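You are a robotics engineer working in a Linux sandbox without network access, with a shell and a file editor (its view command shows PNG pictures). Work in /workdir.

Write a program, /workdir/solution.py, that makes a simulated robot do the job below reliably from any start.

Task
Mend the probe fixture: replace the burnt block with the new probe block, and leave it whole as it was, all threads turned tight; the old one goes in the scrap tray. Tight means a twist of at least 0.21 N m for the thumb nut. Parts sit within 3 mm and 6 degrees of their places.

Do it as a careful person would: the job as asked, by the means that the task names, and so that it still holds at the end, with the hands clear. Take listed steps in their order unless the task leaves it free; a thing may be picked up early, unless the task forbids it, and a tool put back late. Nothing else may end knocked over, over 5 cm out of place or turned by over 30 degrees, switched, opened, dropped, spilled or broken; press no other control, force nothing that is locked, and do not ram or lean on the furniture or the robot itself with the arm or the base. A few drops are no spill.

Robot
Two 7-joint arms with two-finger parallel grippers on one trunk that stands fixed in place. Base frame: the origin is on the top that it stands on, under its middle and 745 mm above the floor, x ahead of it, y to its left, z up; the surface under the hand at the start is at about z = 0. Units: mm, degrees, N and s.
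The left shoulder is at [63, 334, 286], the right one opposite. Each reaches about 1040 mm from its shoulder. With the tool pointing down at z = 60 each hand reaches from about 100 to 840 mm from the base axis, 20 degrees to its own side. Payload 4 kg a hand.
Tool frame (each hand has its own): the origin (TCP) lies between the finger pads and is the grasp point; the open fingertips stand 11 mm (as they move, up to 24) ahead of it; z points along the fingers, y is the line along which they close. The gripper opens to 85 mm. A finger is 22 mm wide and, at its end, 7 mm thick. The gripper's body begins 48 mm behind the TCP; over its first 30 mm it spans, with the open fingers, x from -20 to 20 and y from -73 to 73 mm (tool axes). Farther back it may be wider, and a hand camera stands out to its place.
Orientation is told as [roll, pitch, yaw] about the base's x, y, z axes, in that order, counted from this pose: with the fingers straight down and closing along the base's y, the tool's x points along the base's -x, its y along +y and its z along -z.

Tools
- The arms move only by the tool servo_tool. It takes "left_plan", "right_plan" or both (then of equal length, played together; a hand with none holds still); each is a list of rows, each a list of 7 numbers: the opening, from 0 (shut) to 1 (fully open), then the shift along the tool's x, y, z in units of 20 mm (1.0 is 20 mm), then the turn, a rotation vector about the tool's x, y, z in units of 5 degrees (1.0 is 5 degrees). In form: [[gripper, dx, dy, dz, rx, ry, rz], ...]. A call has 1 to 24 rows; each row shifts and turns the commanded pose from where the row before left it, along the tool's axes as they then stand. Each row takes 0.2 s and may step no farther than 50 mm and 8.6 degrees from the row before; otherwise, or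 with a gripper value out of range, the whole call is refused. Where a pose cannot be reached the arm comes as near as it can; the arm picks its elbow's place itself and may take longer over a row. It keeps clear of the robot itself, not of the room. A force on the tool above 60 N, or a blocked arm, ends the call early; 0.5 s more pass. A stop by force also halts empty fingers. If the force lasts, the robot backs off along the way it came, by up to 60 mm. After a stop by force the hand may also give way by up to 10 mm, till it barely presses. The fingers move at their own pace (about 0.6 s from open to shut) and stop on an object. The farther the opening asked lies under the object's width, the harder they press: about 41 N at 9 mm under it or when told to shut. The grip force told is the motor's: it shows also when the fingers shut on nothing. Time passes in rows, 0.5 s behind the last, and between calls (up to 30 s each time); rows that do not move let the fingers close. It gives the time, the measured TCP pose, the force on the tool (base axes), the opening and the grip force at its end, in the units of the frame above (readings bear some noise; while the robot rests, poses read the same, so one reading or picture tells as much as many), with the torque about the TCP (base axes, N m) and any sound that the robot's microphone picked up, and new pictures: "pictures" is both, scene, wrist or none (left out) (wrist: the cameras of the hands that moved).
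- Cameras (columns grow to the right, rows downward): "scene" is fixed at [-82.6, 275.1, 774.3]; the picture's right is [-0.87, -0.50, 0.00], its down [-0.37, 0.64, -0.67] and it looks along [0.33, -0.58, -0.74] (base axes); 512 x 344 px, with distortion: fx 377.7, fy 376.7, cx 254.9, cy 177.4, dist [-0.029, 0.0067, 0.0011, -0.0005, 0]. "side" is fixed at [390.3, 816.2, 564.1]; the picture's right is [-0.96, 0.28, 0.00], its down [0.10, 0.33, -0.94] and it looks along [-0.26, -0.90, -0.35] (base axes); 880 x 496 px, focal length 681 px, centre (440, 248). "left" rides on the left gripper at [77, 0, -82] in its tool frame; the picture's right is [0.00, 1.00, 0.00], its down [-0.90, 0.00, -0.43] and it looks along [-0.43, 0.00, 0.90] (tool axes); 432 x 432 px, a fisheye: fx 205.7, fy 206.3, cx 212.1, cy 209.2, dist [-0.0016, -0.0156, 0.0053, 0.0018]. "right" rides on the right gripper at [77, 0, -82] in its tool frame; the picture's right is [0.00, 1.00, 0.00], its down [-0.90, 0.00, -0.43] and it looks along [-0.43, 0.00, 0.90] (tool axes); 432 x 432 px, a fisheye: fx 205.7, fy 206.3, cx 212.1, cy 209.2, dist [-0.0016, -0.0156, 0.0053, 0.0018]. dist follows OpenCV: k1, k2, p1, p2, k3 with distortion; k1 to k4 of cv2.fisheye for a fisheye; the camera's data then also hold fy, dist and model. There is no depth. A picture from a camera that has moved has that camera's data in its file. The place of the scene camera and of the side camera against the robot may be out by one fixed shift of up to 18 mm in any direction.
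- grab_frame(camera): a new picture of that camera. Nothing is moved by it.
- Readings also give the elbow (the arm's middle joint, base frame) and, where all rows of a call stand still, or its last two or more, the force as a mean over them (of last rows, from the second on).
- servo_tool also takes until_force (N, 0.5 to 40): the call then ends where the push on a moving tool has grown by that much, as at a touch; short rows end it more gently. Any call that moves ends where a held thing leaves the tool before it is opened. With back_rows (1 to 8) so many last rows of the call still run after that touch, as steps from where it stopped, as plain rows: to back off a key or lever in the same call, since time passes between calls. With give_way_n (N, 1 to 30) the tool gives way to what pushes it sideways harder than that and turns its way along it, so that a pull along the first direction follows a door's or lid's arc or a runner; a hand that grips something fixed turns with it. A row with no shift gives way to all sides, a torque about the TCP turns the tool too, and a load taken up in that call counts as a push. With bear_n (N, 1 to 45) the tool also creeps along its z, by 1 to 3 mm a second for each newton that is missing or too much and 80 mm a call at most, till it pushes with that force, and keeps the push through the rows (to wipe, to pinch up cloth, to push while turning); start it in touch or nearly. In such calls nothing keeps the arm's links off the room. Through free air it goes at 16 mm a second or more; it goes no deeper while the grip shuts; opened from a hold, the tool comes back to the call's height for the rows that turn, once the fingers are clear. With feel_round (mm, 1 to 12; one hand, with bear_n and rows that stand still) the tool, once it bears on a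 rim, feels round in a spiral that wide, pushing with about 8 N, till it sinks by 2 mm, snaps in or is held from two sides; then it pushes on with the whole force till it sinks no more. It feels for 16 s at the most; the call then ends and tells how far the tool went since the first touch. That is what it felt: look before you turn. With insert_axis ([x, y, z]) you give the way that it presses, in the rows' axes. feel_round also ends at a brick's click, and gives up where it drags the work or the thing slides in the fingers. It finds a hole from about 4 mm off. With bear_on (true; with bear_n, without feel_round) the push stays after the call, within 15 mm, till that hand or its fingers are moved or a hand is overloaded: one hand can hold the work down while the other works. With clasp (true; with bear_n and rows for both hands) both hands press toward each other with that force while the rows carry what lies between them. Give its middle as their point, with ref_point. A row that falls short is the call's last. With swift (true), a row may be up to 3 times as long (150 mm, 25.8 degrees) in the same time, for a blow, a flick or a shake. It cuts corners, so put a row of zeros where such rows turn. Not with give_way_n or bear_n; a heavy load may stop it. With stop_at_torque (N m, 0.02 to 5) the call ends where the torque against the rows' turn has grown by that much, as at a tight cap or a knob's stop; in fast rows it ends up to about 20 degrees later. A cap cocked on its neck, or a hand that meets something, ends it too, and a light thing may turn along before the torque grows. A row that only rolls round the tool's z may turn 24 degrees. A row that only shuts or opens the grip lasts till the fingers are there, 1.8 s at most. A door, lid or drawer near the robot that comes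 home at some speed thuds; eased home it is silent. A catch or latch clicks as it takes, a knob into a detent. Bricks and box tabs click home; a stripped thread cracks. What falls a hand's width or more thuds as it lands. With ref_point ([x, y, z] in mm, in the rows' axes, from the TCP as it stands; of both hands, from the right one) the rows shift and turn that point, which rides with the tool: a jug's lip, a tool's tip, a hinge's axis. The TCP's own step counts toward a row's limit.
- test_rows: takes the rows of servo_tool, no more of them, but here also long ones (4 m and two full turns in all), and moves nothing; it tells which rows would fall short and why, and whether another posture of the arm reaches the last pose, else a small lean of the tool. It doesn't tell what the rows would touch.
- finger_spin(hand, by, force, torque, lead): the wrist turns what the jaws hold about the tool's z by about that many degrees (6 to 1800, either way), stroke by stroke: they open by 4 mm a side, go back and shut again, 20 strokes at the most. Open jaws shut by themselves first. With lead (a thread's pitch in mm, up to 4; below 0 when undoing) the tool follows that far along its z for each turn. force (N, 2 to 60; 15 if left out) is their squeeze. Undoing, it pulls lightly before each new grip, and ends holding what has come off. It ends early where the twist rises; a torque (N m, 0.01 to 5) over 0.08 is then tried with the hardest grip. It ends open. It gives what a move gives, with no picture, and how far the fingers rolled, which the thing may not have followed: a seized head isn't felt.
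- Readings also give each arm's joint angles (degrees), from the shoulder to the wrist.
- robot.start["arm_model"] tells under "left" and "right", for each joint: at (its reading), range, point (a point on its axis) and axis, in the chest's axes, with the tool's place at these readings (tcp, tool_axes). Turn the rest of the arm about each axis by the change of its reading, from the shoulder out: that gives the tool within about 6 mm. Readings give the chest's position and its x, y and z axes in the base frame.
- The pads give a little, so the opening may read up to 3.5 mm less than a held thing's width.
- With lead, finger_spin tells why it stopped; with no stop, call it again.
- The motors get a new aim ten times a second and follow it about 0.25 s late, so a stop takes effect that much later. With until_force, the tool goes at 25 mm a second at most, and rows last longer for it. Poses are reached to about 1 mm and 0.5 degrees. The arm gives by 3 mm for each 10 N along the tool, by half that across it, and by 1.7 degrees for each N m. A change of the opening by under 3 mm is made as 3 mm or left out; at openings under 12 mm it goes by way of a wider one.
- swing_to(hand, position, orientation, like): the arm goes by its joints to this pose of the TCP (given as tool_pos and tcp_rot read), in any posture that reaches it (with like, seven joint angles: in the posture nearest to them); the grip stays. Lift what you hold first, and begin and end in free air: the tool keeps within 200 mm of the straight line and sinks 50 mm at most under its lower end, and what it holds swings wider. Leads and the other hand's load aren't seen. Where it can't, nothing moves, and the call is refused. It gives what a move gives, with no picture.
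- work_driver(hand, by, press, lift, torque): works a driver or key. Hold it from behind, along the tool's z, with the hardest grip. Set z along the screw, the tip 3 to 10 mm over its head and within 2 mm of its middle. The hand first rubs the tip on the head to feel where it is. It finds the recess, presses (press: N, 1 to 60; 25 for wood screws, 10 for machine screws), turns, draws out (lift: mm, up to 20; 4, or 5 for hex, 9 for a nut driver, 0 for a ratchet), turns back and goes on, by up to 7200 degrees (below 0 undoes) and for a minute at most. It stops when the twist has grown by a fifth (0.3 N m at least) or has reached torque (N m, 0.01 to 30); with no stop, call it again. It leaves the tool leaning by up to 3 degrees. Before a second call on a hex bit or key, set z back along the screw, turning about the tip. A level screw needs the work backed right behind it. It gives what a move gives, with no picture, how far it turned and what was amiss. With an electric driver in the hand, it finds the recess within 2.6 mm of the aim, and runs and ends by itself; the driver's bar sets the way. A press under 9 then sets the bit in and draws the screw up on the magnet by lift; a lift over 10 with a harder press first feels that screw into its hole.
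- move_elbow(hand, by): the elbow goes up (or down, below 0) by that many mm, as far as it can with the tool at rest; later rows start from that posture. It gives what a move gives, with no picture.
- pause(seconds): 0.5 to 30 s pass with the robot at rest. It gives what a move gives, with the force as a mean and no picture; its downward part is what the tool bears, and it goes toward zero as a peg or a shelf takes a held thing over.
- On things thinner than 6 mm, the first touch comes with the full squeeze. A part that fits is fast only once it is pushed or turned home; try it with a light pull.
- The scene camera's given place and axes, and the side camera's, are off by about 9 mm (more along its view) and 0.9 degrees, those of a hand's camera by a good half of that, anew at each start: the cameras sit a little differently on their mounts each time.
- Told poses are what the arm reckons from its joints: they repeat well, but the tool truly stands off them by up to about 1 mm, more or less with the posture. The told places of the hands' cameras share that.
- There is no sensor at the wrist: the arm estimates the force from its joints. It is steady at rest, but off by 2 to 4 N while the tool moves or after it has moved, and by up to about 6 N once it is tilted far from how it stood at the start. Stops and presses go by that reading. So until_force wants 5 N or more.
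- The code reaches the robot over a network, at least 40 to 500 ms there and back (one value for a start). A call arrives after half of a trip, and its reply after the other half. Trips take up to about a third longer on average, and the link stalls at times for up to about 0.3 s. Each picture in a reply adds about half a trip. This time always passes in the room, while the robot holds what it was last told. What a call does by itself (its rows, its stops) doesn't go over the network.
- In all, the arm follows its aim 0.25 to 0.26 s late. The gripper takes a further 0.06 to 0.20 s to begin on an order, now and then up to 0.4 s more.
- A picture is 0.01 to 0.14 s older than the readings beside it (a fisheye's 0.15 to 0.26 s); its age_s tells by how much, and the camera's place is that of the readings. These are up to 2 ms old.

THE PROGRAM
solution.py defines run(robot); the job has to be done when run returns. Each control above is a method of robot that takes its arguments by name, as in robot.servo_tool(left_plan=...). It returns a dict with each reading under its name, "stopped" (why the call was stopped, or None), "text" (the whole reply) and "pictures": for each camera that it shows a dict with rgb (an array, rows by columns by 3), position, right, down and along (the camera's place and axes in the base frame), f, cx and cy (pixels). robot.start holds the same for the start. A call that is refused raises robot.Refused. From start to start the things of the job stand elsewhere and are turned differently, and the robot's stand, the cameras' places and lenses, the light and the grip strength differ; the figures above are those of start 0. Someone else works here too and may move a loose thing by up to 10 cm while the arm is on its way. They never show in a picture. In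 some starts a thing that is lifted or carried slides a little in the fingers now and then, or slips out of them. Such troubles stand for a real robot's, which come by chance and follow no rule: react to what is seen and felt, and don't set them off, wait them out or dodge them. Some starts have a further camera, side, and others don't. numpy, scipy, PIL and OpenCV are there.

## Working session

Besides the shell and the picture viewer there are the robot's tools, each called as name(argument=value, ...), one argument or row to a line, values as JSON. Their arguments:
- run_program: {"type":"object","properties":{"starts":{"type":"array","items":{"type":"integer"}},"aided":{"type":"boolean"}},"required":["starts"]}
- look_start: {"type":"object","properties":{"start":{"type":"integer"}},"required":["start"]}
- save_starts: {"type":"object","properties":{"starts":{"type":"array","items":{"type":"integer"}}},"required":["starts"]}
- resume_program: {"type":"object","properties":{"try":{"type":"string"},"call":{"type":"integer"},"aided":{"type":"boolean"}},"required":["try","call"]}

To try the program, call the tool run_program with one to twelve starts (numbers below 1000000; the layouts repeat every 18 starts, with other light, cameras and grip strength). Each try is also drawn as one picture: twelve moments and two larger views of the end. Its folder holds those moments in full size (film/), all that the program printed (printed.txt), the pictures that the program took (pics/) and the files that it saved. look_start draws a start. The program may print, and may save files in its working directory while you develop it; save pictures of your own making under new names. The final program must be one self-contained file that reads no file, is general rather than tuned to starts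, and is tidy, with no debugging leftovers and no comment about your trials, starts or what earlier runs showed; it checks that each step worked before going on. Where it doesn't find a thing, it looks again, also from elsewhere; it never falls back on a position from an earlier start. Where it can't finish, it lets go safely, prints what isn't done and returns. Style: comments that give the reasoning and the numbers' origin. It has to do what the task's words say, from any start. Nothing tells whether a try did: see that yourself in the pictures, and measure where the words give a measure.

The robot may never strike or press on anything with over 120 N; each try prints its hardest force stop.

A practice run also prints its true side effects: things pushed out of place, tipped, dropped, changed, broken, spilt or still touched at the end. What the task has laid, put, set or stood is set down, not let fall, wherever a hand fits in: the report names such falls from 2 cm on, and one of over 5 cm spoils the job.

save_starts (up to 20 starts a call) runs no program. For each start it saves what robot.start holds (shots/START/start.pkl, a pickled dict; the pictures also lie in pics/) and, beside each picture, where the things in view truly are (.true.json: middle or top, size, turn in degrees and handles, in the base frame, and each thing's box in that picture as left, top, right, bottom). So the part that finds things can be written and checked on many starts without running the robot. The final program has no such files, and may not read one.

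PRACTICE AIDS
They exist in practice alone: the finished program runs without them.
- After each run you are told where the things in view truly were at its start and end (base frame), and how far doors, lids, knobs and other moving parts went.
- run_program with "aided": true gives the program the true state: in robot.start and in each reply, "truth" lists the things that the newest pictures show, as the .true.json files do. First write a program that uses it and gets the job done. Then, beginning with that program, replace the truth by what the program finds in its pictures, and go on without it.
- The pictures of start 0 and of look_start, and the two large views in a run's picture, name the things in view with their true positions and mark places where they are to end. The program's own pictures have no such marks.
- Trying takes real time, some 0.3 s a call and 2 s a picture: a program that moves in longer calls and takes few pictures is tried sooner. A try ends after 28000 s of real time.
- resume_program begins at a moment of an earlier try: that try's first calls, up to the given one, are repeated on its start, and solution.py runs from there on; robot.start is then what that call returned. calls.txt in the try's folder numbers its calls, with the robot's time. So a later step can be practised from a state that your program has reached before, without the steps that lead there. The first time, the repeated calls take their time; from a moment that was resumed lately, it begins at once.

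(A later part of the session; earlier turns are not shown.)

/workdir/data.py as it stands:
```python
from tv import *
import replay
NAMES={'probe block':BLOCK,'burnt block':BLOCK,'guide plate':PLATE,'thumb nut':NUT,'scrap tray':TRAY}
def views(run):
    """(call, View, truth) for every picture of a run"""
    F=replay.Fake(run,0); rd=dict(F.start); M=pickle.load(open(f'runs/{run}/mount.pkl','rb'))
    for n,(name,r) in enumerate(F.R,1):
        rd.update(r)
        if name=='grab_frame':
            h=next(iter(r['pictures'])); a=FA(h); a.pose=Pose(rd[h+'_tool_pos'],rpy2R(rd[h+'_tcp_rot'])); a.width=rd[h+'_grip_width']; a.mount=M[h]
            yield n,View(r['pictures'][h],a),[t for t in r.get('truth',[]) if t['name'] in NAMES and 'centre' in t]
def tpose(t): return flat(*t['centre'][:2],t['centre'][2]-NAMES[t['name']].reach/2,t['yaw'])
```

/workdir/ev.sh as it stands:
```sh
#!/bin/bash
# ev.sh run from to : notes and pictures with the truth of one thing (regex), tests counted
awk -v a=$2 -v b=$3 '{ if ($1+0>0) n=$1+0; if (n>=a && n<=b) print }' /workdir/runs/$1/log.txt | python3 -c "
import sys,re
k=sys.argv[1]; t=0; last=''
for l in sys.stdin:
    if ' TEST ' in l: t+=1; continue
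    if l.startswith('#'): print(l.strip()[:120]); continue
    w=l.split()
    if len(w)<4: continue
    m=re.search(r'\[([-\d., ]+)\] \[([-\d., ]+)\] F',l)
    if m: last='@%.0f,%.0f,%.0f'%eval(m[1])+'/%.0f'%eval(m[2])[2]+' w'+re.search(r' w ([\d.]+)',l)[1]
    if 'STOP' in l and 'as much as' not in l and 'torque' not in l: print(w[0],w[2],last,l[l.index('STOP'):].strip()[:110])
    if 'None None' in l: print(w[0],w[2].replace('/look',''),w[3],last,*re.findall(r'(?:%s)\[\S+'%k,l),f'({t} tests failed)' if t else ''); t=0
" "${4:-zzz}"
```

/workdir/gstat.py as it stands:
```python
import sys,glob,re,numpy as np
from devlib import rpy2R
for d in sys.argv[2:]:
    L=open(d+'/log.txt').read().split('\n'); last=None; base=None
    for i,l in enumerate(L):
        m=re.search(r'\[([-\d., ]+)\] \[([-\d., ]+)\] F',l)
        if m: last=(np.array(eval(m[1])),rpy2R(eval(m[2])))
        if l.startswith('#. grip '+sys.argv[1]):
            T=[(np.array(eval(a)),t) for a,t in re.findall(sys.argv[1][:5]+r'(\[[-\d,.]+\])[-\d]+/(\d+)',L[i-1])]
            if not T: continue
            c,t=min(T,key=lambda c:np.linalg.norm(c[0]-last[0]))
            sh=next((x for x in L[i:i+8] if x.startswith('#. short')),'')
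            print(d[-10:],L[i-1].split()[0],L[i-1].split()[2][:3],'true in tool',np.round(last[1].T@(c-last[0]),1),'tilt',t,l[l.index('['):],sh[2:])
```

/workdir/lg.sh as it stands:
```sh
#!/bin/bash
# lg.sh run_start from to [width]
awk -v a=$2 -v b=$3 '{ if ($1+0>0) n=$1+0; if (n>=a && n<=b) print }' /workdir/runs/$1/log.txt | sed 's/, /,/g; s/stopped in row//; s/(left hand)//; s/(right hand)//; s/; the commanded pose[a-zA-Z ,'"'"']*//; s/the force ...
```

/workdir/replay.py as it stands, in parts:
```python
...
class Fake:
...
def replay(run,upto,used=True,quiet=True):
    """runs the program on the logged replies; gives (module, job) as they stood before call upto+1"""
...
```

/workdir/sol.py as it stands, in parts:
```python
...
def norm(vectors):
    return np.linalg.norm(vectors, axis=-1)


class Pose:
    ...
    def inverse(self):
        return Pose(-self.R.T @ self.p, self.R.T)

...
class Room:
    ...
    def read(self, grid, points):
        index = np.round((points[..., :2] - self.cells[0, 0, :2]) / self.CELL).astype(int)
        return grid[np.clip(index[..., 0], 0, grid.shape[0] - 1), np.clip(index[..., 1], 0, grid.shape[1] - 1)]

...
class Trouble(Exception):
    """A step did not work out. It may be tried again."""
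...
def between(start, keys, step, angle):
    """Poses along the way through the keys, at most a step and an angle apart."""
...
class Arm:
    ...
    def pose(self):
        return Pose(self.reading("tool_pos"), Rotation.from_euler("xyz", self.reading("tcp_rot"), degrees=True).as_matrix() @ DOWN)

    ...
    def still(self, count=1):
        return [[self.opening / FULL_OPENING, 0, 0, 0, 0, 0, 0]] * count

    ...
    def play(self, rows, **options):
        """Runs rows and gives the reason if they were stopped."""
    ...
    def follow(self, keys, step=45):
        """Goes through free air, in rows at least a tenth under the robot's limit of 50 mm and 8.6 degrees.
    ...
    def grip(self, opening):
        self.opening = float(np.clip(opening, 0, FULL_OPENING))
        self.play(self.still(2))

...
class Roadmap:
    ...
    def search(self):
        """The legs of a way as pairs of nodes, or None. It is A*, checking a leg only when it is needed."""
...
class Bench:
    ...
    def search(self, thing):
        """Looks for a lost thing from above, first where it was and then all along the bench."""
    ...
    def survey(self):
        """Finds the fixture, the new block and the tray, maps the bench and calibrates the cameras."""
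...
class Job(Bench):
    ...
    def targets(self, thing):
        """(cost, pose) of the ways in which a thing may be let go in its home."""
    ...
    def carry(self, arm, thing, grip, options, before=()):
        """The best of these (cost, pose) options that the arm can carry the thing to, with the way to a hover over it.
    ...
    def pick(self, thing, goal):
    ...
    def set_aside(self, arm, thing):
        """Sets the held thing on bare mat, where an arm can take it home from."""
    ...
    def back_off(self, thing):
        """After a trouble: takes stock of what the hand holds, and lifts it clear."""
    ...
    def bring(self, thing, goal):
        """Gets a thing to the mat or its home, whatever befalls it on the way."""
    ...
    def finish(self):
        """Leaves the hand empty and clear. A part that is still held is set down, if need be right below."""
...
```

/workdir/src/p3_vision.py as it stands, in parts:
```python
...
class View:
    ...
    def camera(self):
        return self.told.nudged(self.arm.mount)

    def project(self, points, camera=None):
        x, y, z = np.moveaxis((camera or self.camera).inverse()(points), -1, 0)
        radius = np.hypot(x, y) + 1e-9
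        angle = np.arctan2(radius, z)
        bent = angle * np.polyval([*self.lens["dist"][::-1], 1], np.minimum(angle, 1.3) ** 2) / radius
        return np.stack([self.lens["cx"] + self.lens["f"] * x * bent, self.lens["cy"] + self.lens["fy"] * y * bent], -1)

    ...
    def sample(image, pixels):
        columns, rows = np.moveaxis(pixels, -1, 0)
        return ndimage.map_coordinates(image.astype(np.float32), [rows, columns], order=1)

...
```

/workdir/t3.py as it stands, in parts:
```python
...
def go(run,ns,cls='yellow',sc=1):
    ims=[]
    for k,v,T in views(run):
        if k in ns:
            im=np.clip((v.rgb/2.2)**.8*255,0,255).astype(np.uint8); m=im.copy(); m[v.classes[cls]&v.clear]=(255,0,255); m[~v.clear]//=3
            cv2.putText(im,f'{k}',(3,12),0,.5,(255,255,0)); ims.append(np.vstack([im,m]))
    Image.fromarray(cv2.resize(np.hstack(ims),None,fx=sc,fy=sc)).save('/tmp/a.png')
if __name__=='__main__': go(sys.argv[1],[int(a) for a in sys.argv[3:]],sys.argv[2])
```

```bash
cd /workdir && for k in probe guide burnt; do python gstat.py $k runs/024_* | cut -c10-; done; grep -h "felt\|tight\|turned" runs/024_*/log.txt | grep '^#\.' | cut -c4-30 | tr '\n' ';'
```

```text
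0 190 put true in tool [ 0.4 -0.  11.9] tilt 0 [ 0.6 -0.4 -0.3] [-0.6 -0.  -0. ] 1.0 1  short -0.1
1 218 set true in tool [ 0.  -0.2 10.8] tilt 0 [ 0.2  0.9 -0.3] [-0.8  0.1 -0. ] 1.0 1 
1 240 put true in tool [ 2.1  0.4 11.9] tilt 0 [-0.1 -0.2 -0.6] [ 0.1 -0.4  0. ] 0.98 1  short -0.6
2 141 put true in tool [-1.3 -0.4 13.9] tilt 0 [ 0.5 -0.1 -0.4] [ 0.6 -0.3 -0. ] 0.83 1 
3 276 put true in tool [ 0.8 -0.3 12.3] tilt 0 [ 0.4 -0.3 -0.1] [-0.6  0.2 -0. ] 1.0 1 
4 139 put true in tool [ 1.5 -0.3 12.5] tilt 0 [-0.1 -0.1 -0.3] [-0.4  0.7  0.1] 0.94 1  short -0.7
5 191 put true in tool [-0.4 -0.4 11.7] tilt 0 [-0.3  0.1 -1.2] [ 0.8 -1.   0.3] 1.0 1  short -1.4
8 152 put true in tool [-1.5 -0.1 10.2] tilt 0 [ 0.2  1.  -0.1] [-0.9  0.2  0.1] 0.9 1  short 34.5
9 156 put true in tool [-1.   0.3 10.1] tilt 0 [-0.3  0.5 -0.7] [-0.5 -0.  -0. ] 1.0 1  short -0.4
0 122 set true in tool [-0.9 -0.2 20.8] tilt 0 [ 0.4 -0.7 -0.6] [-0.1 -0.2  0. ] 1.0 1 
0 207 put true in tool [-0.7  0.2 21.4] tilt 0 [ 0.2 -0.3 -0.5] [0.5 0.3 0. ] 0.96 1  short -0.4
1 122 set true in tool [-0.1  0.1 20.7] tilt 0 [-1.2  0.   0.2] [-0.3 -0.5 -0.1] 1.0 1 
1 257 put true in tool [-0.5  0.4 21. ] tilt 0 [-0.  -0.2 -0.4] [-1.3 -0.3  0.1] 0.95 1  short -0.1
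2 106 set true in tool [-0.2 -0.2 18.2] tilt 0 [ 0.1 -0.4 -0.2] [-0.2 -0.4 -0.2] 1.0 1 
2 196 put true in tool [-17.6   0.3  21.5] tilt 180 [ 0.7 -0.3  0.2] [ 0.3 -0.9  0.3] 0.89 1  short 4.2
3 130 set true in tool [-0.8  0.3 19.6] tilt 1 [ 0.7 -0.3 -0. ] [-0.5  0.2 -0.2] 1.0 1 
3 353 put true in tool [-0.9 -0.1 19.2] tilt 1 [-0.1 -0.3  0.5] [-0.9 -0.   0.3] 1.0 1  short 9.9
4 105 set true in tool [ 0.1 -0.6 20.5] tilt 1 [ 0.5  0.  -0.3] [-0.2  0.7 -0.1] 1.0 1 
4 160 put true in tool [-1.4 -0.6 20.7] tilt 0 [-0.4  0.   0.1] [-0.   0.6 -0.1] 0.97 1  short 0.2
5 121 set true in tool [-1.9  0.5 20.4] tilt 0 [0.4 0.  0.3] [-0.  -0.3  0. ] 1.0 1 
5 208 put true in tool [-0.2  0.4 20.9] tilt 0 [-0.3 -0.2 -0.6] [-0.4  0.1 -0.3] 1.0 1  short 9.6
8 104 set true in tool [-0.5 -0.  19.2] tilt 0 [-0.7 -0.3  0.2] [ 0.1 -0.4  0.1] 0.88 1 
8 177 put true in tool [ 0.3 -0.5 18.6] tilt 0 [-0.1 -0.2 -0.5] [-0.4 -0.5  0.2] 0.98 1  short 9.1
9 106 set true in tool [ 0.5 -0.3 18.8] tilt 0 [-0.4  0.2  0.1] [-0.2 -0.1 -0.1] 1.0 1 
9 177 put true in tool [ 0.7 -0.3 18.7] tilt 1 [-0.3  0.4 -0.4] [-1.2 -0.3 -0.4] 0.95 1  short -0.0
0 139 set true in tool [ 3.5 -0.2 12.3] tilt 0 [-1.7 -0.4 -0.9] [-0.1  0.2 -0.1] 1.0 1 
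0 170 put true in tool [-2.  -0.4 13.2] tilt 0 [1.1 0.2 0. ] [-0.  -0.4  0.1] 0.76 1  short -0.1
1 165 set true in tool [ 3.  -0.4 12.4] tilt 0 [-0.7 -0.2 -0.3] [ 0.2 -0.3  0.2] 1.0 1 
1 197 put true in tool [-1.6 -0.4 16.4] tilt 0 [-0.7 -0.  -4.7] [-0.9 -0.9 -0.3] 0.56 18 
1 200 put true in tool [-0.9 -0.4 16.5] tilt 1 [3.1 0.1 2.2] [ 0.2 -3.8 -0.1] 0.47 18  short 0.8
2 123 put true in tool [-0.7  0.  17.7] tilt 0 [-0.5 -0.3 -4.7] [ 0.1 -0.1  0.2] 0.67 18  short -0.0
3 215 set true in tool [ 0.6  0.1 11.7] tilt 0 [ 0.3 -0.2 -0.4] [-0.7  0.7  0.2] 1.0 1 
3 248 put true in tool [-1.6  0.6 13.9] tilt 0 [ 0.4 -0.9 -1.2] [-0.5 -0.2 -0.1] 0.77 1 
3 254 put true in tool [-1.2  0.6 16.1] tilt 1 [-0.8  0.3 -2.4] [ 0.1 -0.  -0.1] 0.65 18  short -0.7
4 122 put true in tool [-0.5 -0.4 12.7] tilt 0 [1.1 0.2 0.1] [-0.2  0.1 -0. ] 0.63 18  short -0.2
5 138 set true in tool [ 0.4  0.1 12.8] tilt 0 [-0.1 -0.7  0.3] [-0.9 -0.1 -0.1] 1.0 1 
5 171 put true in tool [-0.2 -0.7 20.4] tilt 0 [-1.   0.8 -8.5] [-0.1 -0.3 -0. ] 0.67 18  short 0.0
8 121 put true in tool [ 0.7 -0.7 11.8] tilt 0 [ 0.2 -0.3 -0.4] [-0.7 -0.6 -0.1] 0.76 2  short -0.3
9 123 put true in tool [0.5 0.1 9.6] tilt 0 [-0.2  0.4 -0.1] [-0.2 -0.5  0.1] 0.7 18  short 0.0
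tight 0.46 0.39999999999999;turned 2318.69860374227 Tru;tight 0.5 0.800000000000000;turned 2193.46072371257 Tru;tight 0.53 0.30000000000000;turned 2228.444409216377 Tr;felt 2.0;turned 1002.0102665802416 F;tight 0.41 0.39999999999999;turned 2230.2198350225794 T;felt 4.2;felt -1.6;felt 1.1;tight 0.52 0.39999999999999;turned 2232.866289382599 Tr;tight 0.43 0.30000000000000;turned 2477.221326355287 Tr;felt -0.4;tight 0.55 0.0;turned 2215.899825489316 Tr;tight 0.31 0.19999999999999;turned 2230.6638630222183 T;felt 24.4;felt -0.5;felt -0.5;tight 0.34 0.30000000000000;turned 2223.9092371517795 T;tight 0.5 0.700000000000002;turned 2194.3995242578994 T;tight 0.62 0.0;turned 2520.0 True;tight 0.65 0.19999999999999;turned 2265.2785629838795 T;
```

```bash
cd /workdir && ./ev.sh 024_start2 138 200 'guide\|probe' | grep -v 'flipped\|depth\|fixture 0\|between' | cut -c1-150 | head -50; ./lg.sh 024_start2 138 200 400 | grep -o 'guide\[[^ ]*\|probe\[[^ ]*' | uniq | tr '\n' ' '
```

```text
141 put_home/measure_grip l @177,-170,105/90 w40.0 
#. grip probe block [ 0.5 -0.1 -0.4] [ 0.6 -0.3 -0. ] 0.83 1
#. fixture 1.0 [0.9 0.2]
143 put_home/lower_onto/feel_to @177,-171,79/90 w28.0 STOP stopped in row 8 (left hand): the held thing left the tool; the commanded pose is now the m
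## Trouble with the probe block: stopped in row 8 (left hand): the held thing left the tool; the commanded pose is now t
148 search/watch l @178,-165,215/90 w51.2 
151 search/watch l @248,-158,154/90 w51.2 
154 search/watch l @177,-89,155/-180 w51.2 
158 search/watch l @177,-229,155/0 w51.2 
#. locate probe block [ 176.6 -164.7   24.3] 89 8 0.78
#. fitted [ 177.7 -165.1   22.8] 90 0.1 0.82
## The probe block is on the fixture.
162 pick l @64,-168,48/90 w70.0 
#. remeasure guide plate 1.0 [0.4 0.1]
165 pick l @64,-167,24/90 w70.0 
169 put_home/follow @148,-166,102/87 w36.1 STOP stopped in row 8 (left hand): the held thing left the tool; the commanded pose is now the measured one
## Trouble with the guide plate: stopped in row 8 (left hand): the held thing left the tool; the commanded pose is now t
174 search/watch l @148,-165,215/90 w59.1 
177 search/watch l @155,-163,154/90 w59.1 
180 search/watch l @86,-94,155/180 w59.1 
184 search/watch l @86,-94,154/0 w59.1 
#. locate guide plate [  83.4 -163.5    0.2] 87 0 0.95
#. fitted [ 8.320e+01 -1.635e+02  1.000e-01] 87 0.2 1.0
188 pick l @83,-179,49/87 w70.0 
#. remeasure guide plate 0.84 [0.4 0.1]
#. review thumb nut [ 290. -151.    0.] [ 285. -152.    0.]
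191 pick l @82,-179,24/87 w70.3 
196 put_home/measure_grip l @178,-182,104/90 w47.9 
#. grip guide plate [ 0.7 -0.3  0.2] [ 0.3 -0.9  0.3] 0.89 1
#. fixture 1.0 [0.4 0. ]
#. short 4.2
#. felt 4.2
probe[177,-164,92]-90/0 guide[63,-167,5]-90/0 probe[178,-165,39]-90/0 guide[63,-167,5]-90/0 probe[178,-165,39]-90/0 guide[63,-167,5]-90/0 probe[178,-165,39]-90/0 guide[63,-167,5]-90/0 probe[178,-165,39]-90/0 guide[63,-167,5]-90/0 probe[178,-165,39]-90/0 guide[63,-167,5]-90/0 probe[178,-165,39]-90/0 guide[63,-167,5]-90/0 probe[178,-165,39]-90/0 guide[83,-163,5]-93/180 probe[178,-165,39]-90/0 guide[83,-163,5]-93/180 probe[178,-165,39]-90/0 guide[83,-163,5]-93/180 probe[178,-165,39]-90/0 guide[83,-163,5]-93/180 probe[178,-165,39]-90/0 guide[83,-163,5]-93/180 probe[178,-165,39]-90/0 guide[83,-163,5]-93/180 probe[178,-165,39]-90/0 guide[178,-164,82]-90/180 
```

```bash
cd /workdir && cat > t5.py <<'E'
from data import *
import sys
def go(run,ns,sc=1.5,box=(66,40,366,280),per=3,gam=2.2):
    ims=[]
    for k,v,T in views(run):
        if k in ns:
            im=np.clip((v.rgb/gam)**.8*255,0,255).astype(np.uint8)[box[1]:box[3],box[0]:box[2]]
            im=cv2.resize(im,None,fx=sc,fy=sc,interpolation=cv2.INTER_CUBIC); cv2.putText(im,f'{k}',(3,12),0,.5,(255,255,0)); ims.append(im)
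    while len(ims)%per: ims.append(ims[0]*0)
    Image.fromarray(np.vstack([np.hstack(ims[i:i+per]) for i in range(0,len(ims),per)])).save('/tmp/a.png')
if __name__=='__main__': go(sys.argv[1],[int(a) for a in sys.argv[2:]],gam=2.8)
E
python t5.py 024_start2 162 165 180 188 191 205
```

```text
(no output)
```

View /tmp/a.png

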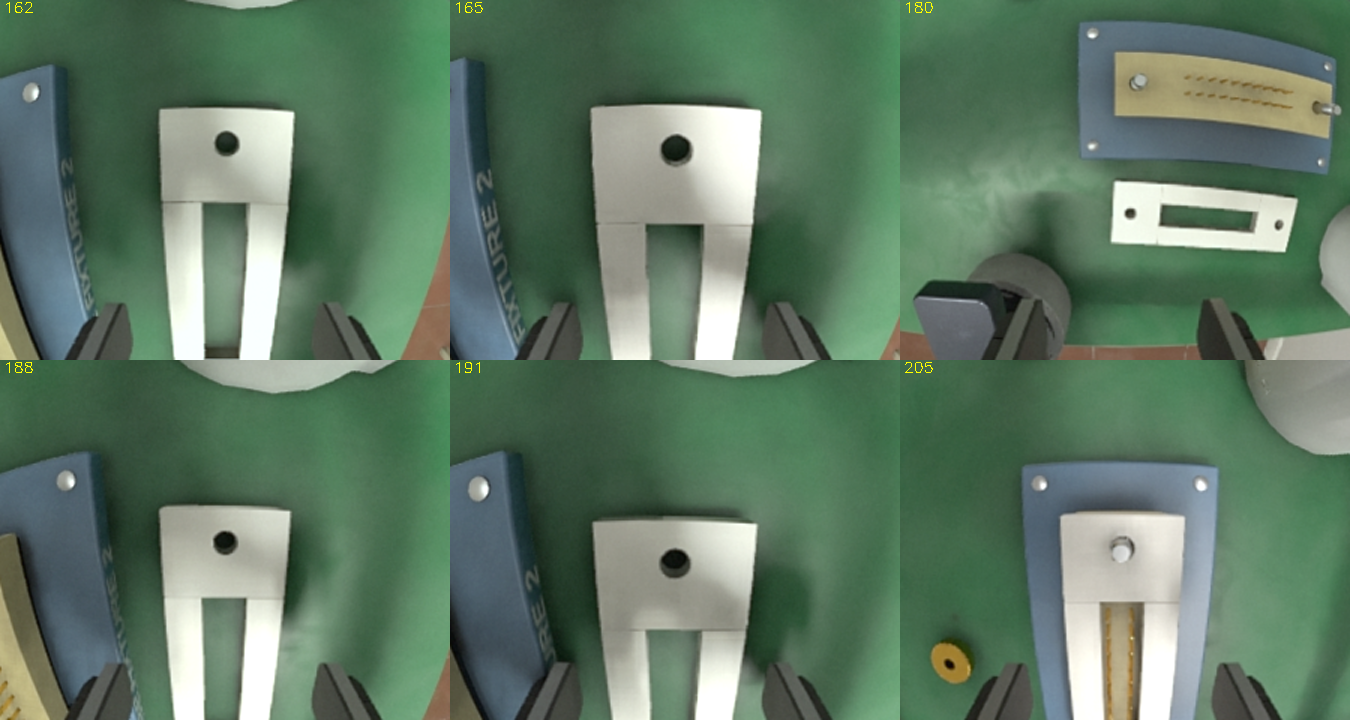

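```bash
cd /workdir && ./lg.sh 024_start5 326 343 200 | grep tighten | cut -c1-160; cat > exp2.py <<'E'
# dev: takes parts off, then drops one again and again on its way between fixture and mat, and lets the program recover
import sys,random,os,re; sys.path.insert(0,'/workdir')
import numpy as np
def make(which,rounds):
  def body(spy):
    import sol
    from sol import Trouble,UP,flat
    j=sol.Job(spy); j.survey(); rng=random.Random(os.getcwd()); res=[]
    w=which(int(re.findall(r'\d+',os.getcwd())[-1])) if callable(which) else which
    spy.log('#. CWD',os.getcwd())
    try:
        order={'nut':j.nuts[:1],'nut2':j.nuts[1:],'plate':[*j.nuts,j.plate],'burnt':[*j.nuts,j.plate],'fresh':[*j.nuts,j.plate]}[w]
        for t in order: j.bring(t,'mat')
        if w=='fresh': j.bring(j.burnt,'tray')
        th={'nut':j.nuts[0],'nut2':j.nuts[1],'plate':j.plate,'burnt':j.burnt,'fresh':j.fresh}[w]
        for k in range(rounds):
            th.stops=[]; home=th.home; th.home='fixture'
            if th.place=='fixture': j.bring(th,'mat')
            for _ in range(12):
                try:
                    if th.place=='hand': 
                        if th.direct: break
                        j.set_aside(j.active,th)
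                    elif th.place is None: j.search(th)
                    else: j.pick(th,th.home)
                except Trouble as e: sol.print('Trouble',e); j.back_off(th)
            else: raise Trouble('loop')
            arm=j.active
            i,keys=j.carry(arm,th,th.grip,j.targets(th)); th.home=home
            if keys is None: j.set_aside(arm,th); continue
            poses=sol.between(arm.aim,keys,sol.CARRYING,7.8); n=max(len(poses)-rng.choice([0,1,1,2,2,3,3,4,5,6]),1); rows=arm.rows(poses[:n]); out=rng.random()<.5 and w!='fresh' or w=='burnt'
            o=(th.shape.size[1]+6)/85
            try:
                if out:   # on the way out: from over its seat back along the way
                    arm.follow(keys,sol.CARRYING); back=poses[::-1][1:len(poses)-n+3] or poses[-1:]; rows=arm.rows(back)
                rows=rows[:-2]+[[o]+r[1:] for r in rows[-2:]]
                arm.play(rows)
            except Trouble: pass
            arm.opening=o*85; arm.play(arm.still(3))
            spy.log('#. DROP',k,np.round(arm.pose.p)); th.pose,th.place=arm.pose@th.grip.inverse(),None
            t0=spy.t; j.back_off(th)
            if w=='burnt': th.home='fixture'
            j.search(th)
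            if th.place!='fixture': j.bring(th,'mat')
            th.home=home; res.append(round(spy.t-t0))
    except Trouble as e: res.append(str(e)[:80])
    print(w,res); j.finish()
  return body
E
cat > solution.py <<'E'
import sys; sys.path.insert(0,'/workdir'); import spy, exp2
def run(robot): spy.dev(robot,body=exp2.make('fresh',8))
E
grep -n "CWD\|cwd" runs/024_start5/printed.txt | head -2
```

```text
333 737.5 put_home/screw_on/tighten/grip l 2  [176.3,-203.1,76.9] [0.4,0.2,-178.4] F [1.0,-1.8,3.1] Tz 0.03 w 29.7  
334 738.4 put_home/screw_on/tighten l 1  [176.4,-203.1,76.9] [0.3,0.1,179.3] F [0.3,-4.7,2.1] Tz 0.35 w 29.7  
335 739.2 put_home/screw_on/tighten l 1  [176.9,-203.1,76.9] [0.5,0.1,176.5] F [0.1,-2.6,2.3] Tz 0.45 w 29.9  
336 740.0 put_home/screw_on/tighten l 1  [177.1,-203.2,76.9] [0.4,0.2,173.5] F [1.2,-3.9,1.0] Tz 0.31 w 29.9  
```

run_program(
  starts=[0,4,8,9],
  aided=true,
)

```text
start 0: the program ran to its end; ended at 980 s after 630 calls; force stops 0; side effects: none; picture: runs/025_start0/film.png
truly, at the start (base frame, mm): probe block middle [124.0, -62.0, 15.0], turned -50.0 degrees; guide plate middle [177.0, -265.0, 45.0], turned -90.0 degrees; thumb nut middle [177.0, -203.0, 58.0], turned -90.0 degrees; thumb nut middle [177.0, -327.0, 58.0], turned -90.0 degrees; burnt block middle [177.0, -265.0, 39.0], turned -90.0 degrees; scrap tray top [133.0, -581.0, 4.0], turned -98.0 degrees; leaflet middle [453.0, -293.0, 133.0], turned -104.0 degrees; small probe carton middle [547.0, 155.0, 50.0], turned -86.0 degrees; small pin carton middle [537.0, -765.0, 50.0], turned -89.0 degrees; scrap tray middle [133.0, -581.0, 20.0], turned -98.0 degrees
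truly, at the end (base frame, mm): probe block middle [84.0, -196.0, 25.0], turned -103.0 degrees; guide plate middle [63.0, -168.0, 5.0], turned -90.0 degrees; thumb nut middle [287.0, -201.0, 8.0], turned -110.0 degrees; thumb nut middle [271.0, -121.0, 8.0], turned -166.0 degrees; burnt block middle [134.0, -581.0, 19.0], turned 82.0 degrees; scrap tray top [133.0, -581.0, 4.0], turned -98.0 degrees; leaflet middle [453.0, -293.0, 133.0], turned -104.0 degrees
fresh ['the probe block is nowhere to be seen']

sim 979.7 real 630 injected 0

start 4: the program ran to its end; ended at 942 s after 653 calls; force stops 0; side effects: none; picture: runs/025_start4/film.png
truly, at the start (base frame, mm): probe block middle [250.0, 361.0, 15.0], turned -3.0 degrees; guide plate middle [177.0, 135.0, 45.0], turned -90.0 degrees; thumb nut middle [177.0, 197.0, 58.0], turned -90.0 degrees; thumb nut middle [177.0, 73.0, 58.0], turned -90.0 degrees; burnt block middle [177.0, 135.0, 39.0], turned -90.0 degrees; scrap tray top [118.0, -132.0, 4.0], turned -93.0 degrees; leaflet middle [467.0, 78.0, 133.0], turned -102.0 degrees; small probe carton middle [547.0, 555.0, 50.0], turned -86.0 degrees; scrap tray middle [118.0, -132.0, 20.0], turned -93.0 degrees
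truly, at the end (base frame, mm): probe block middle [253.0, 107.0, 15.0], turned 103.0 degrees; guide plate middle [48.0, 168.0, 5.0], turned -75.0 degrees; thumb nut middle [286.0, 217.0, 8.0], turned -131.0 degrees; thumb nut middle [292.0, 137.0, 8.0], turned -165.0 degrees; burnt block middle [118.0, -129.0, 19.0], turned -93.0 degrees; scrap tray top [118.0, -132.0, 4.0], turned -93.0 degrees; leaflet middle [467.0, 78.0, 133.0], turned -102.0 degrees
/workdir/sol.py:1122: RuntimeWarning: invalid value encountered in scalar divide
  return middle[0] / ends[0] - 1.5 * np.log(middle[1] / middle[0] / 0.78) < 0.5
fresh [40, 43, 43, 'the probe block is nowhere to be seen']
[87] thumb nut: stopped in row 15 (right hand): the held thing left the tool; the commanded pose is now the measure
sim 942.2 real 630 injected 0

start 8: the program ran to its end; ended at 898 s after 593 calls; force stops 0; side effects: none; picture: runs/025_start8/film.png
truly, at the start (base frame, mm): probe block middle [46.0, 114.0, 15.0], turned -166.0 degrees; guide plate middle [177.0, -65.0, 45.0], turned -90.0 degrees; thumb nut middle [177.0, -3.0, 58.0], turned -90.0 degrees; thumb nut middle [177.0, -127.0, 58.0], turned -90.0 degrees; burnt block middle [177.0, -65.0, 39.0], turned -90.0 degrees; scrap tray top [197.0, -371.0, 4.0], turned -95.0 degrees; small pin carton middle [537.0, -565.0, 50.0], turned -89.0 degrees; leaflet middle [372.0, 10.0, 133.0], turned -73.0 degrees; scrap tray middle [197.0, -371.0, 20.0], turned -95.0 degrees
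truly, at the end (base frame, mm): probe block middle [147.0, 22.0, 34.0], turned -91.0 degrees; guide plate middle [48.0, -169.0, 5.0], turned -60.0 degrees; thumb nut middle [271.0, -201.0, 8.0], turned 165.0 degrees; thumb nut middle [208.0, -217.0, 8.0], turned -138.0 degrees; burnt block middle [197.0, -372.0, 19.0], turned -95.0 degrees; scrap tray top [197.0, -371.0, 4.0], turned -95.0 degrees; small probe carton middle [547.0, 355.0, 50.0], turned -86.0 degrees; leaflet middle [372.0, 10.0, 133.0], turned -73.0 degrees
/workdir/sol.py:1122: RuntimeWarning: invalid value encountered in scalar divide
  return middle[0] / ends[0] - 1.5 * np.log(middle[1] / middle[0] / 0.78) < 0.5
fresh ['the probe block is nowhere to be seen']

sim 897.9 real 573 injected 0

start 9: the program ran to its end; ended at 1321 s after 895 calls; force stops 0; side effects: none; picture: runs/025_start9/film.png
truly, at the start (base frame, mm): probe block middle [73.0, 166.0, 15.0], turned 47.0 degrees; guide plate middle [127.0, -15.0, 45.0], turned -90.0 degrees; thumb nut middle [127.0, 47.0, 58.0], turned -90.0 degrees; thumb nut middle [127.0, -77.0, 58.0], turned -90.0 degrees; burnt block middle [127.0, -15.0, 39.0], turned -90.0 degrees; scrap tray top [212.0, -315.0, 4.0], turned -103.0 degrees; small pin carton middle [487.0, -515.0, 50.0], turned -89.0 degrees; leaflet middle [346.0, 55.0, 133.0], turned -103.0 degrees; scrap tray middle [212.0, -315.0, 20.0], turned -103.0 degrees
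truly, at the end (base frame, mm): probe block middle [222.0, 45.0, 20.0], turned -108.0 degrees; guide plate middle [-31.0, -153.0, 5.0], turned -90.0 degrees; thumb nut middle [31.0, -168.0, 8.0], turned -165.0 degrees; thumb nut middle [113.0, -168.0, 8.0], turned -138.0 degrees; burnt block middle [212.0, -315.0, 19.0], turned -103.0 degrees; scrap tray top [212.0, -315.0, 4.0], turned -103.0 degrees; leaflet middle [348.0, 55.0, 133.0], turned -103.0 degrees; small probe carton middle [497.0, 405.0, 50.0], turned -86.0 degrees
/workdir/sol.py:1122: RuntimeWarning: invalid value encountered in scalar divide
  return middle[0] / ends[0] - 1.5 * np.log(middle[1] / middle[0] / 0.78) < 0.5
fresh [46, 19, 46, 87, 'the probe block is nowhere to be seen']
[353] probe block: the arm fell short.
sim 1320.8 real 875 injected 0
```

```bash
cd /workdir && for s in 0 4 8 9; do echo == $s; grep -n "CWD" runs/025_start$s/log.txt | head -1; python - <<E
import re
L=open('runs/025_start$s/log.txt').read().split('\n'); on=0
for i,l in enumerate(L):
    if l.startswith('#. DROP'): print(l); on=1; c=0
    elif on and 'None None' in l:
        c+=1
        if c==1: print('  ',l.split()[0],re.findall(r'probe\[\S+',l))
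    elif on and l.startswith(('#. locate','#. fitted','##')) and c<6: print('     ',l[:100])
E
done
```

```text
== 0
22:#. CWD /workdir/runs/025_start0
#. DROP 0 [ 172. -215.  104.]
   197 ['probe[84,-196,25]-103/135']
      #. locate probe block [  84.  -195.8   14.4] 77 19 0.84
      #. fitted [  85.1 -196.    15.1] 77 21.0 0.29
== 4
22:#. CWD /workdir/runs/025_start4
#. DROP 0 [190. 147. 103.]
   154 ['probe[225,150,30]61/16']
      #. locate probe block [220.9 148.6  15.7] 59 17 0.86
      #. fitted [221.  148.9  14.3] 59 15.3 0.99
#. DROP 1 [202.  94. 102.]
   198 ['probe[226,80,29]83/0']
      #. locate probe block [225.7  78.6  12.5] 83 1 0.89
      #. fitted [226.5  79.4  12.6] 83 0.3 1.0
#. DROP 2 [180. 141. 102.]
   243 ['probe[234,158,30]22/12']
      #. locate probe block [231.7 156.6  13.8] 22 11 0.8
      #. fitted [232.  156.6  14.2] 21 11.4 0.97
#. DROP 3 [177. 134. 102.]
   288 ['probe[253,107,15]103/135']
      #. locate probe block [253.3 107.    5.9] -76 17 0.86
      #. fitted [253.2 106.3   4.3] -77 18.7 0.31
== 8
22:#. CWD /workdir/runs/025_start8
#. DROP 0 [140.   0.  92.]
   157 ['probe[147,22,34]-91/90']
      #. locate probe block [368.6 -82.5  65.6] 111 10 0.33
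      #. fitted [368.1 -86.5  65.5] 107 10.7 0.0
== 9
22:#. CWD /workdir/runs/025_start9
#. DROP 0 [113. 103. 101.]
   160 ['probe[104,120,27]138/16']
      #. locate probe block [103.2 117.   10.9] -42 12 0.95
      #. fitted [102.  116.6  11.4] -43 16.3 1.0
#. DROP 1 [132.  40. 100.]
   212 ['probe[201,162,15]120/0']
      #. locate probe block [201.1 162.5   0. ] -60 0 0.95
      #. fitted [200.9 162.9  -1. ] -60 0.2 0.99
      ## The probe block is on the mat.
#. DROP 2 [145.  30. 101.]
   239 ['probe[179,48,29]127/6']
      #. locate probe block [176.8  48.4  11.2] -53 6 0.9
      #. fitted [176.9  48.3  11.9] -53 6.0 0.99
#. DROP 3 [136.   1. 102.]
   284 ['probe[169,20,33]-163/14']
      #. locate probe block [ -56.5 -262.    85.3] 56 41 0.21
      #. fitted [ -57.4 -261.9   85.6] 59 39.3 0.06
#. DROP 4 [136.  23. 101.]
   380 ['probe[222,45,20]-108/90']
      #. locate probe block [242.4  34.6  18.3] 73 14 0.51
      #. fitted [243.7  35.3  18.2] 74 14.6 0.16
```

```bash
cd /workdir && cat > t6.py <<'E'
from data import *
import sys
def go(spec,name,half=75,sc=2,per=8,gam=2.4):
    ims=[]
    for run,n0,cnt in spec:
        c=0
        for k,v,T in views(run):
            t=[t for t in T if t['name'].startswith(name)]
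            if k>=n0 and c<cnt and t:
                c+=1; u=v.project(np.array(t[0]['centre'],float))
                im=np.clip((v.rgb/gam)**.8*255,0,255).astype(np.uint8); im=cv2.getRectSubPix(im,(2*half,2*half),(float(u[0]),float(u[1])))
                im=cv2.resize(im,None,fx=sc,fy=sc,interpolation=cv2.INTER_CUBIC); cv2.putText(im,f'{run[-1]} {k} t{t[0]["tilt"]}',(3,12),0,.5,(255,255,0)); ims.append(im)
            if c>=cnt: break
    while len(ims)%per: ims.append(ims[0]*0)
    Image.fromarray(np.vstack([np.hstack(ims[i:i+per]) for i in range(0,len(ims),per)])).save('/tmp/a.png')
if __name__=='__main__':
    go([('025_start0',197,4),('025_start4',288,4),('025_start8',157,4),('025_start9',380,4),('025_start9',284,4)],'probe',half=85,sc=1.6,per=4)
E
python t6.py
```

```text
(no output)
```

View /tmp/a.png

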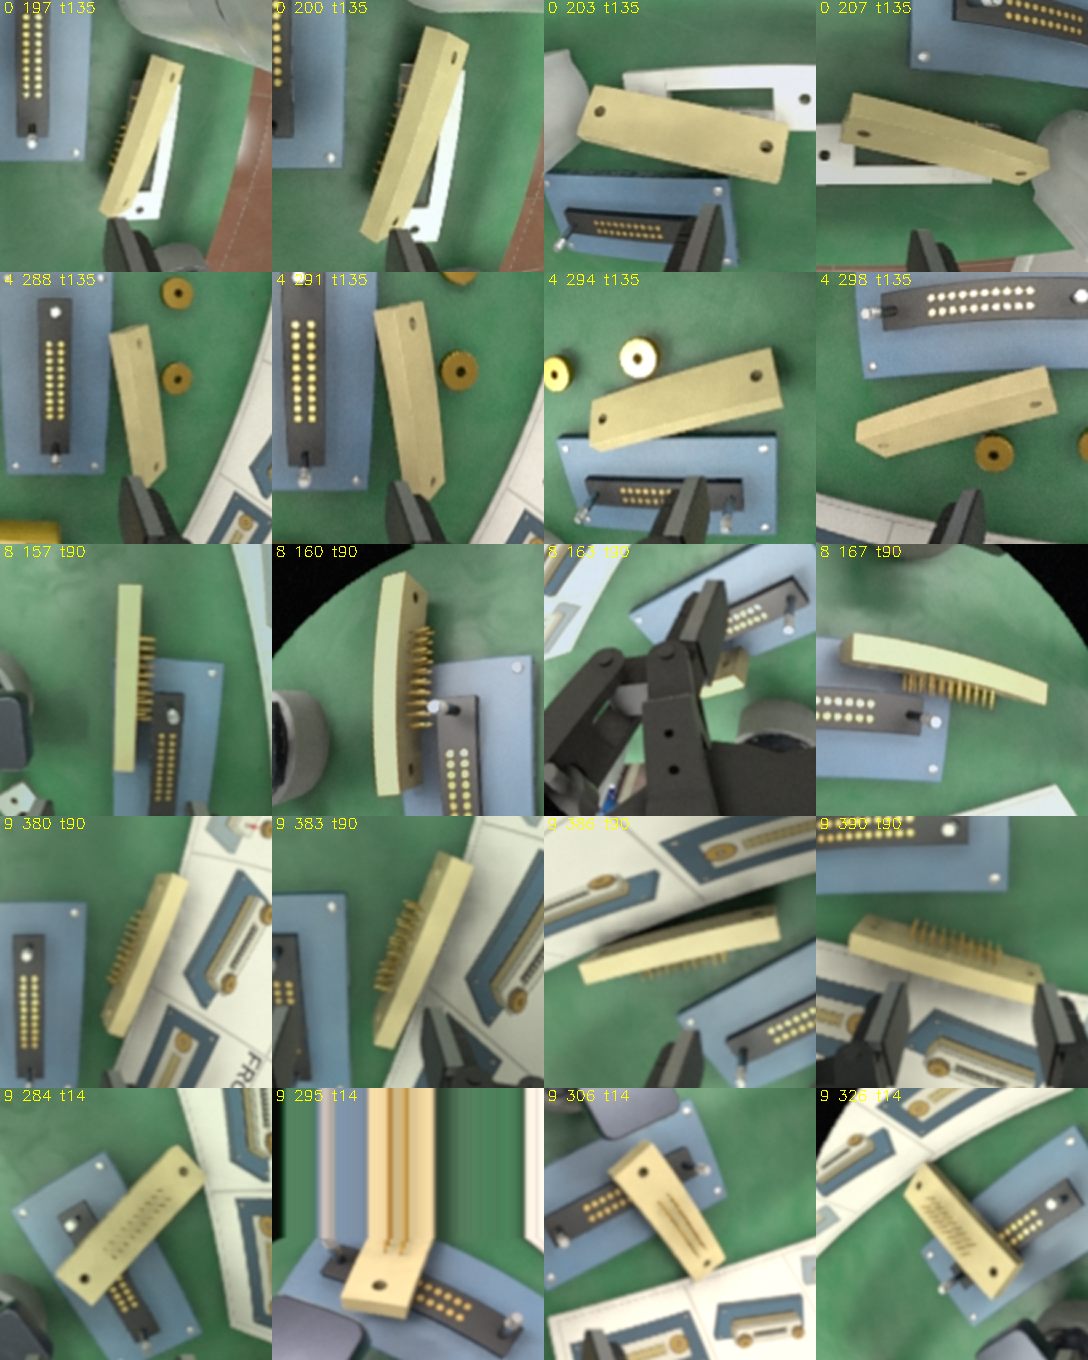

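```bash
cd /workdir && cat > t7.py <<'E'
from data import *
import sys
def go(spec,name,half=85,sc=1.3,gam=2.4):
    ims=[]
    for run,ns in spec:
        for k,v,T in views(run):
            t=[t for t in T if t['name'].startswith(name)]
            if k in ns:
                u=v.project(np.array(t[0]['centre'],float)); s=cv2.GaussianBlur(v.rgb,(0,0),.8); r,g,b=np.moveaxis(np.log(s),-1,0)
                im=np.clip((v.rgb/gam)**.8*255,0,255).astype(np.uint8)
                m=np.dstack([v.classes['cream']*255,v.classes['white']*255,v.classes['yellow']*255]).astype(np.uint8)
                bl=cv2.applyColorMap(np.clip(-(b-g)/.8*255,0,255).astype(np.uint8),cv2.COLORMAP_JET)[...,::-1].copy(); bl[(r-g)<-.12]//=4
                col=[cv2.resize(cv2.getRectSubPix(i,(2*half,2*half),(float(u[0]),float(u[1]))),None,fx=sc,fy=sc) for i in (im,m,bl)]
                ims.append(np.vstack(col))
            if k>max(ns): break
    Image.fromarray(np.hstack(ims)).save('/tmp/a.png')
if __name__=='__main__': go([('025_start0',(200,)),('025_start8',(157,160)),('025_start9',(284,380,390))],'probe')
E
python t7.py
```

```text
(no output)
```

View /tmp/a.png

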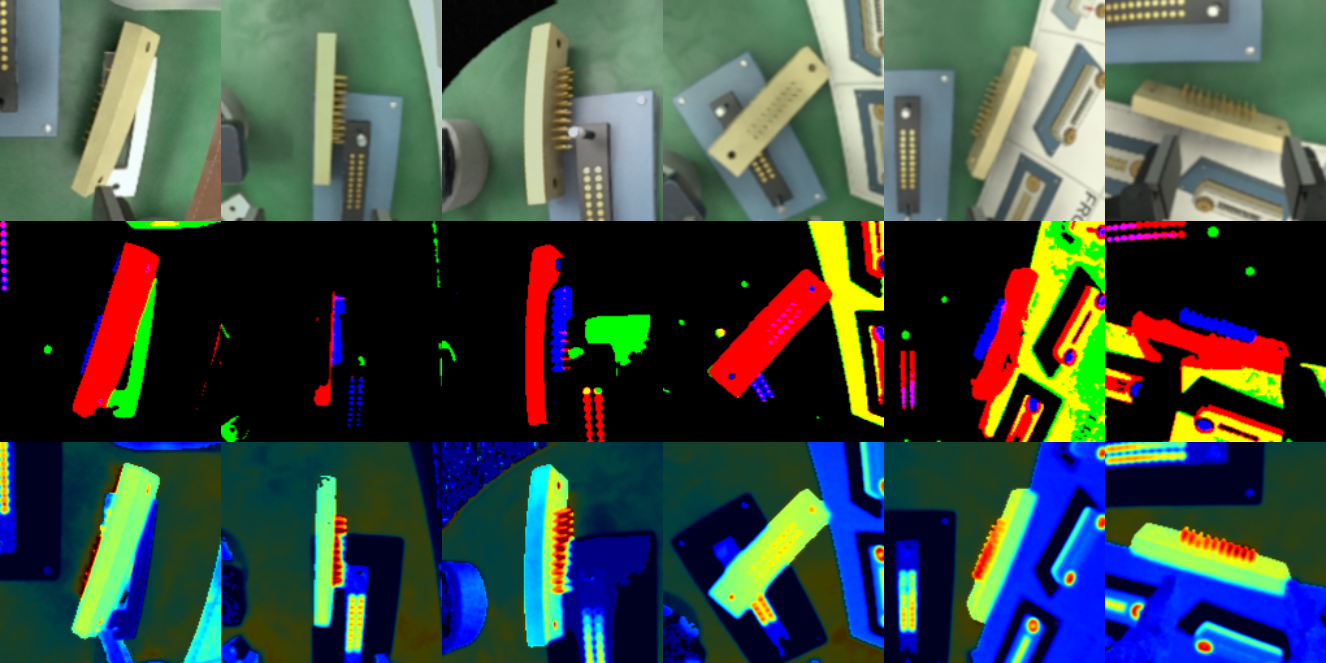

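```bash
cd /workdir && cat > t8.py <<'E'
from data import *
import sys
np.set_printoptions(precision=2,suppress=True,linewidth=200)
for run in sys.argv[1:]:
    F=replay.Fake(run,0); R=[]
    for k,v,T in views(run):
        if v.arm.name!='left': continue
        raw=v.lens['rgb'].astype(np.float32)+2; g=np.median(v.rgb/raw,(0,1)); mat=np.log(MAT/g)
        row=[mat[0]-mat[1],mat[2]-mat[1],mat[1]]
        for nm,sh in(('probe',BLOCK),('guide',PLATE)):
            t=[t for t in T if t['name'].startswith(nm) and t['tilt']<3 and t['centre'][2]<(17 if nm=='probe' else 47)]
            c=[np.nan]*2
            if t:
                px=v.project(tpose(t[0])(np.array([[x,y,sh.height] for x in(-45,-30,0,30,45) for y in(-16,16)]))); ok=v.sample(v.clear,px)>.9
                if ok.sum()>5 and norm(v.camera.p-t[0]['centre'])<400:
                    s=np.log(np.median([v.sample(raw[...,i],px[ok]) for i in range(3)],1)); c=[s[0]-s[1],s[2]-s[1]] if s[1]<5.5 else c
            row+=c
        R.append(row)
    R=np.array(R); print(run,len(R)); print(np.nanpercentile(R,[5,50,95],0).T.tolist().__repr__()[:0],*[np.nanpercentile(R[:,i],[5,50,95]) for i in range(7)])
E
python t8.py 024_start0 024_start1 024_start2 024_start3 024_start5 025_start8 025_start9 2>&1 | grep -v Warn
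```

```text
024_start0 41
 [-0.58 -0.53 -0.47] [-0.46 -0.43 -0.4 ] [4.61 4.72 4.88] [0.04 0.08 0.11] [-0.43 -0.36 -0.3 ] [0.01 0.02 0.03] [-0.11 -0.1  -0.07]
024_start1 74
 [-0.57 -0.53 -0.48] [-0.42 -0.4  -0.36] [4.45 4.65 4.75] [0.03 0.06 0.11] [-0.35 -0.3  -0.26] [0.01 0.02 0.03] [-0.08 -0.06 -0.01]
024_start2 56
 [-0.56 -0.49 -0.45] [-0.47 -0.43 -0.41] [4.37 4.51 4.61] [0.11 0.12 0.13] [-0.39 -0.39 -0.33] [0.03 0.05 0.06] [-0.11 -0.11 -0.09]
024_start3 50
 [-0.59 -0.54 -0.48] [-0.46 -0.41 -0.39] [4.26 4.5  4.6 ] [0.08 0.09 0.1 ] [-0.42 -0.33 -0.32] [0.01 0.02 0.03] [-0.09 -0.09 -0.06]
024_start5 40
 [-0.59 -0.55 -0.48] [-0.43 -0.4  -0.36] [4.28 4.52 4.64] [0.07 0.08 0.09] [-0.36 -0.35 -0.32] [0.01 0.01 0.02] [-0.09 -0.08 -0.06]
025_start8 62
 [-0.55 -0.51 -0.46] [-0.48 -0.45 -0.42] [4.28 4.53 4.76] [0.06 0.08 0.08] [-0.34 -0.33 -0.2 ] [0.02 0.03 0.05] [-0.11 -0.08 -0.07]
025_start9 57
 [-0.6  -0.54 -0.48] [-0.36 -0.33 -0.3 ] [4.26 4.55 4.76] [0.07 0.08 0.08] [-0.29 -0.27 -0.24] [0.   0.01 0.01] [-0.02 -0.01 -0.01]
```

```bash
cd /workdir && grep -h "None None" runs/024_start0/log.txt | awk '$1>125 && $1<175 {print $1,$3}' | tr '\n' ';'; python - <<'E'
import t7
t7.go([('024_start0',(131,143,)),('024_start5',(130,142,)),('024_start1',(165,168))],'burnt',half=110,sc=1)
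E
```

```text
127 set_aside/look/look;131 pick/look/look;139 set_aside/measure_grip/look;144 set_aside/look/look;150 pick/approach/calibrate/watch/look/look;154 pick/approach/calibrate/watch/look/look;157 pick/approach/calibrate/watch/look/look;161 pick/look/look;164 pick/look/look;170 put_home/measure_grip/look;
```

```bash
cd /workdir && python - <<'E'
import t7
t7.go([('024_start0',(131,144,161)),('024_start5',(130,143,)),('024_start1',(165,))],'burnt',half=110,sc=1)
E
```

```text
(no output)
```

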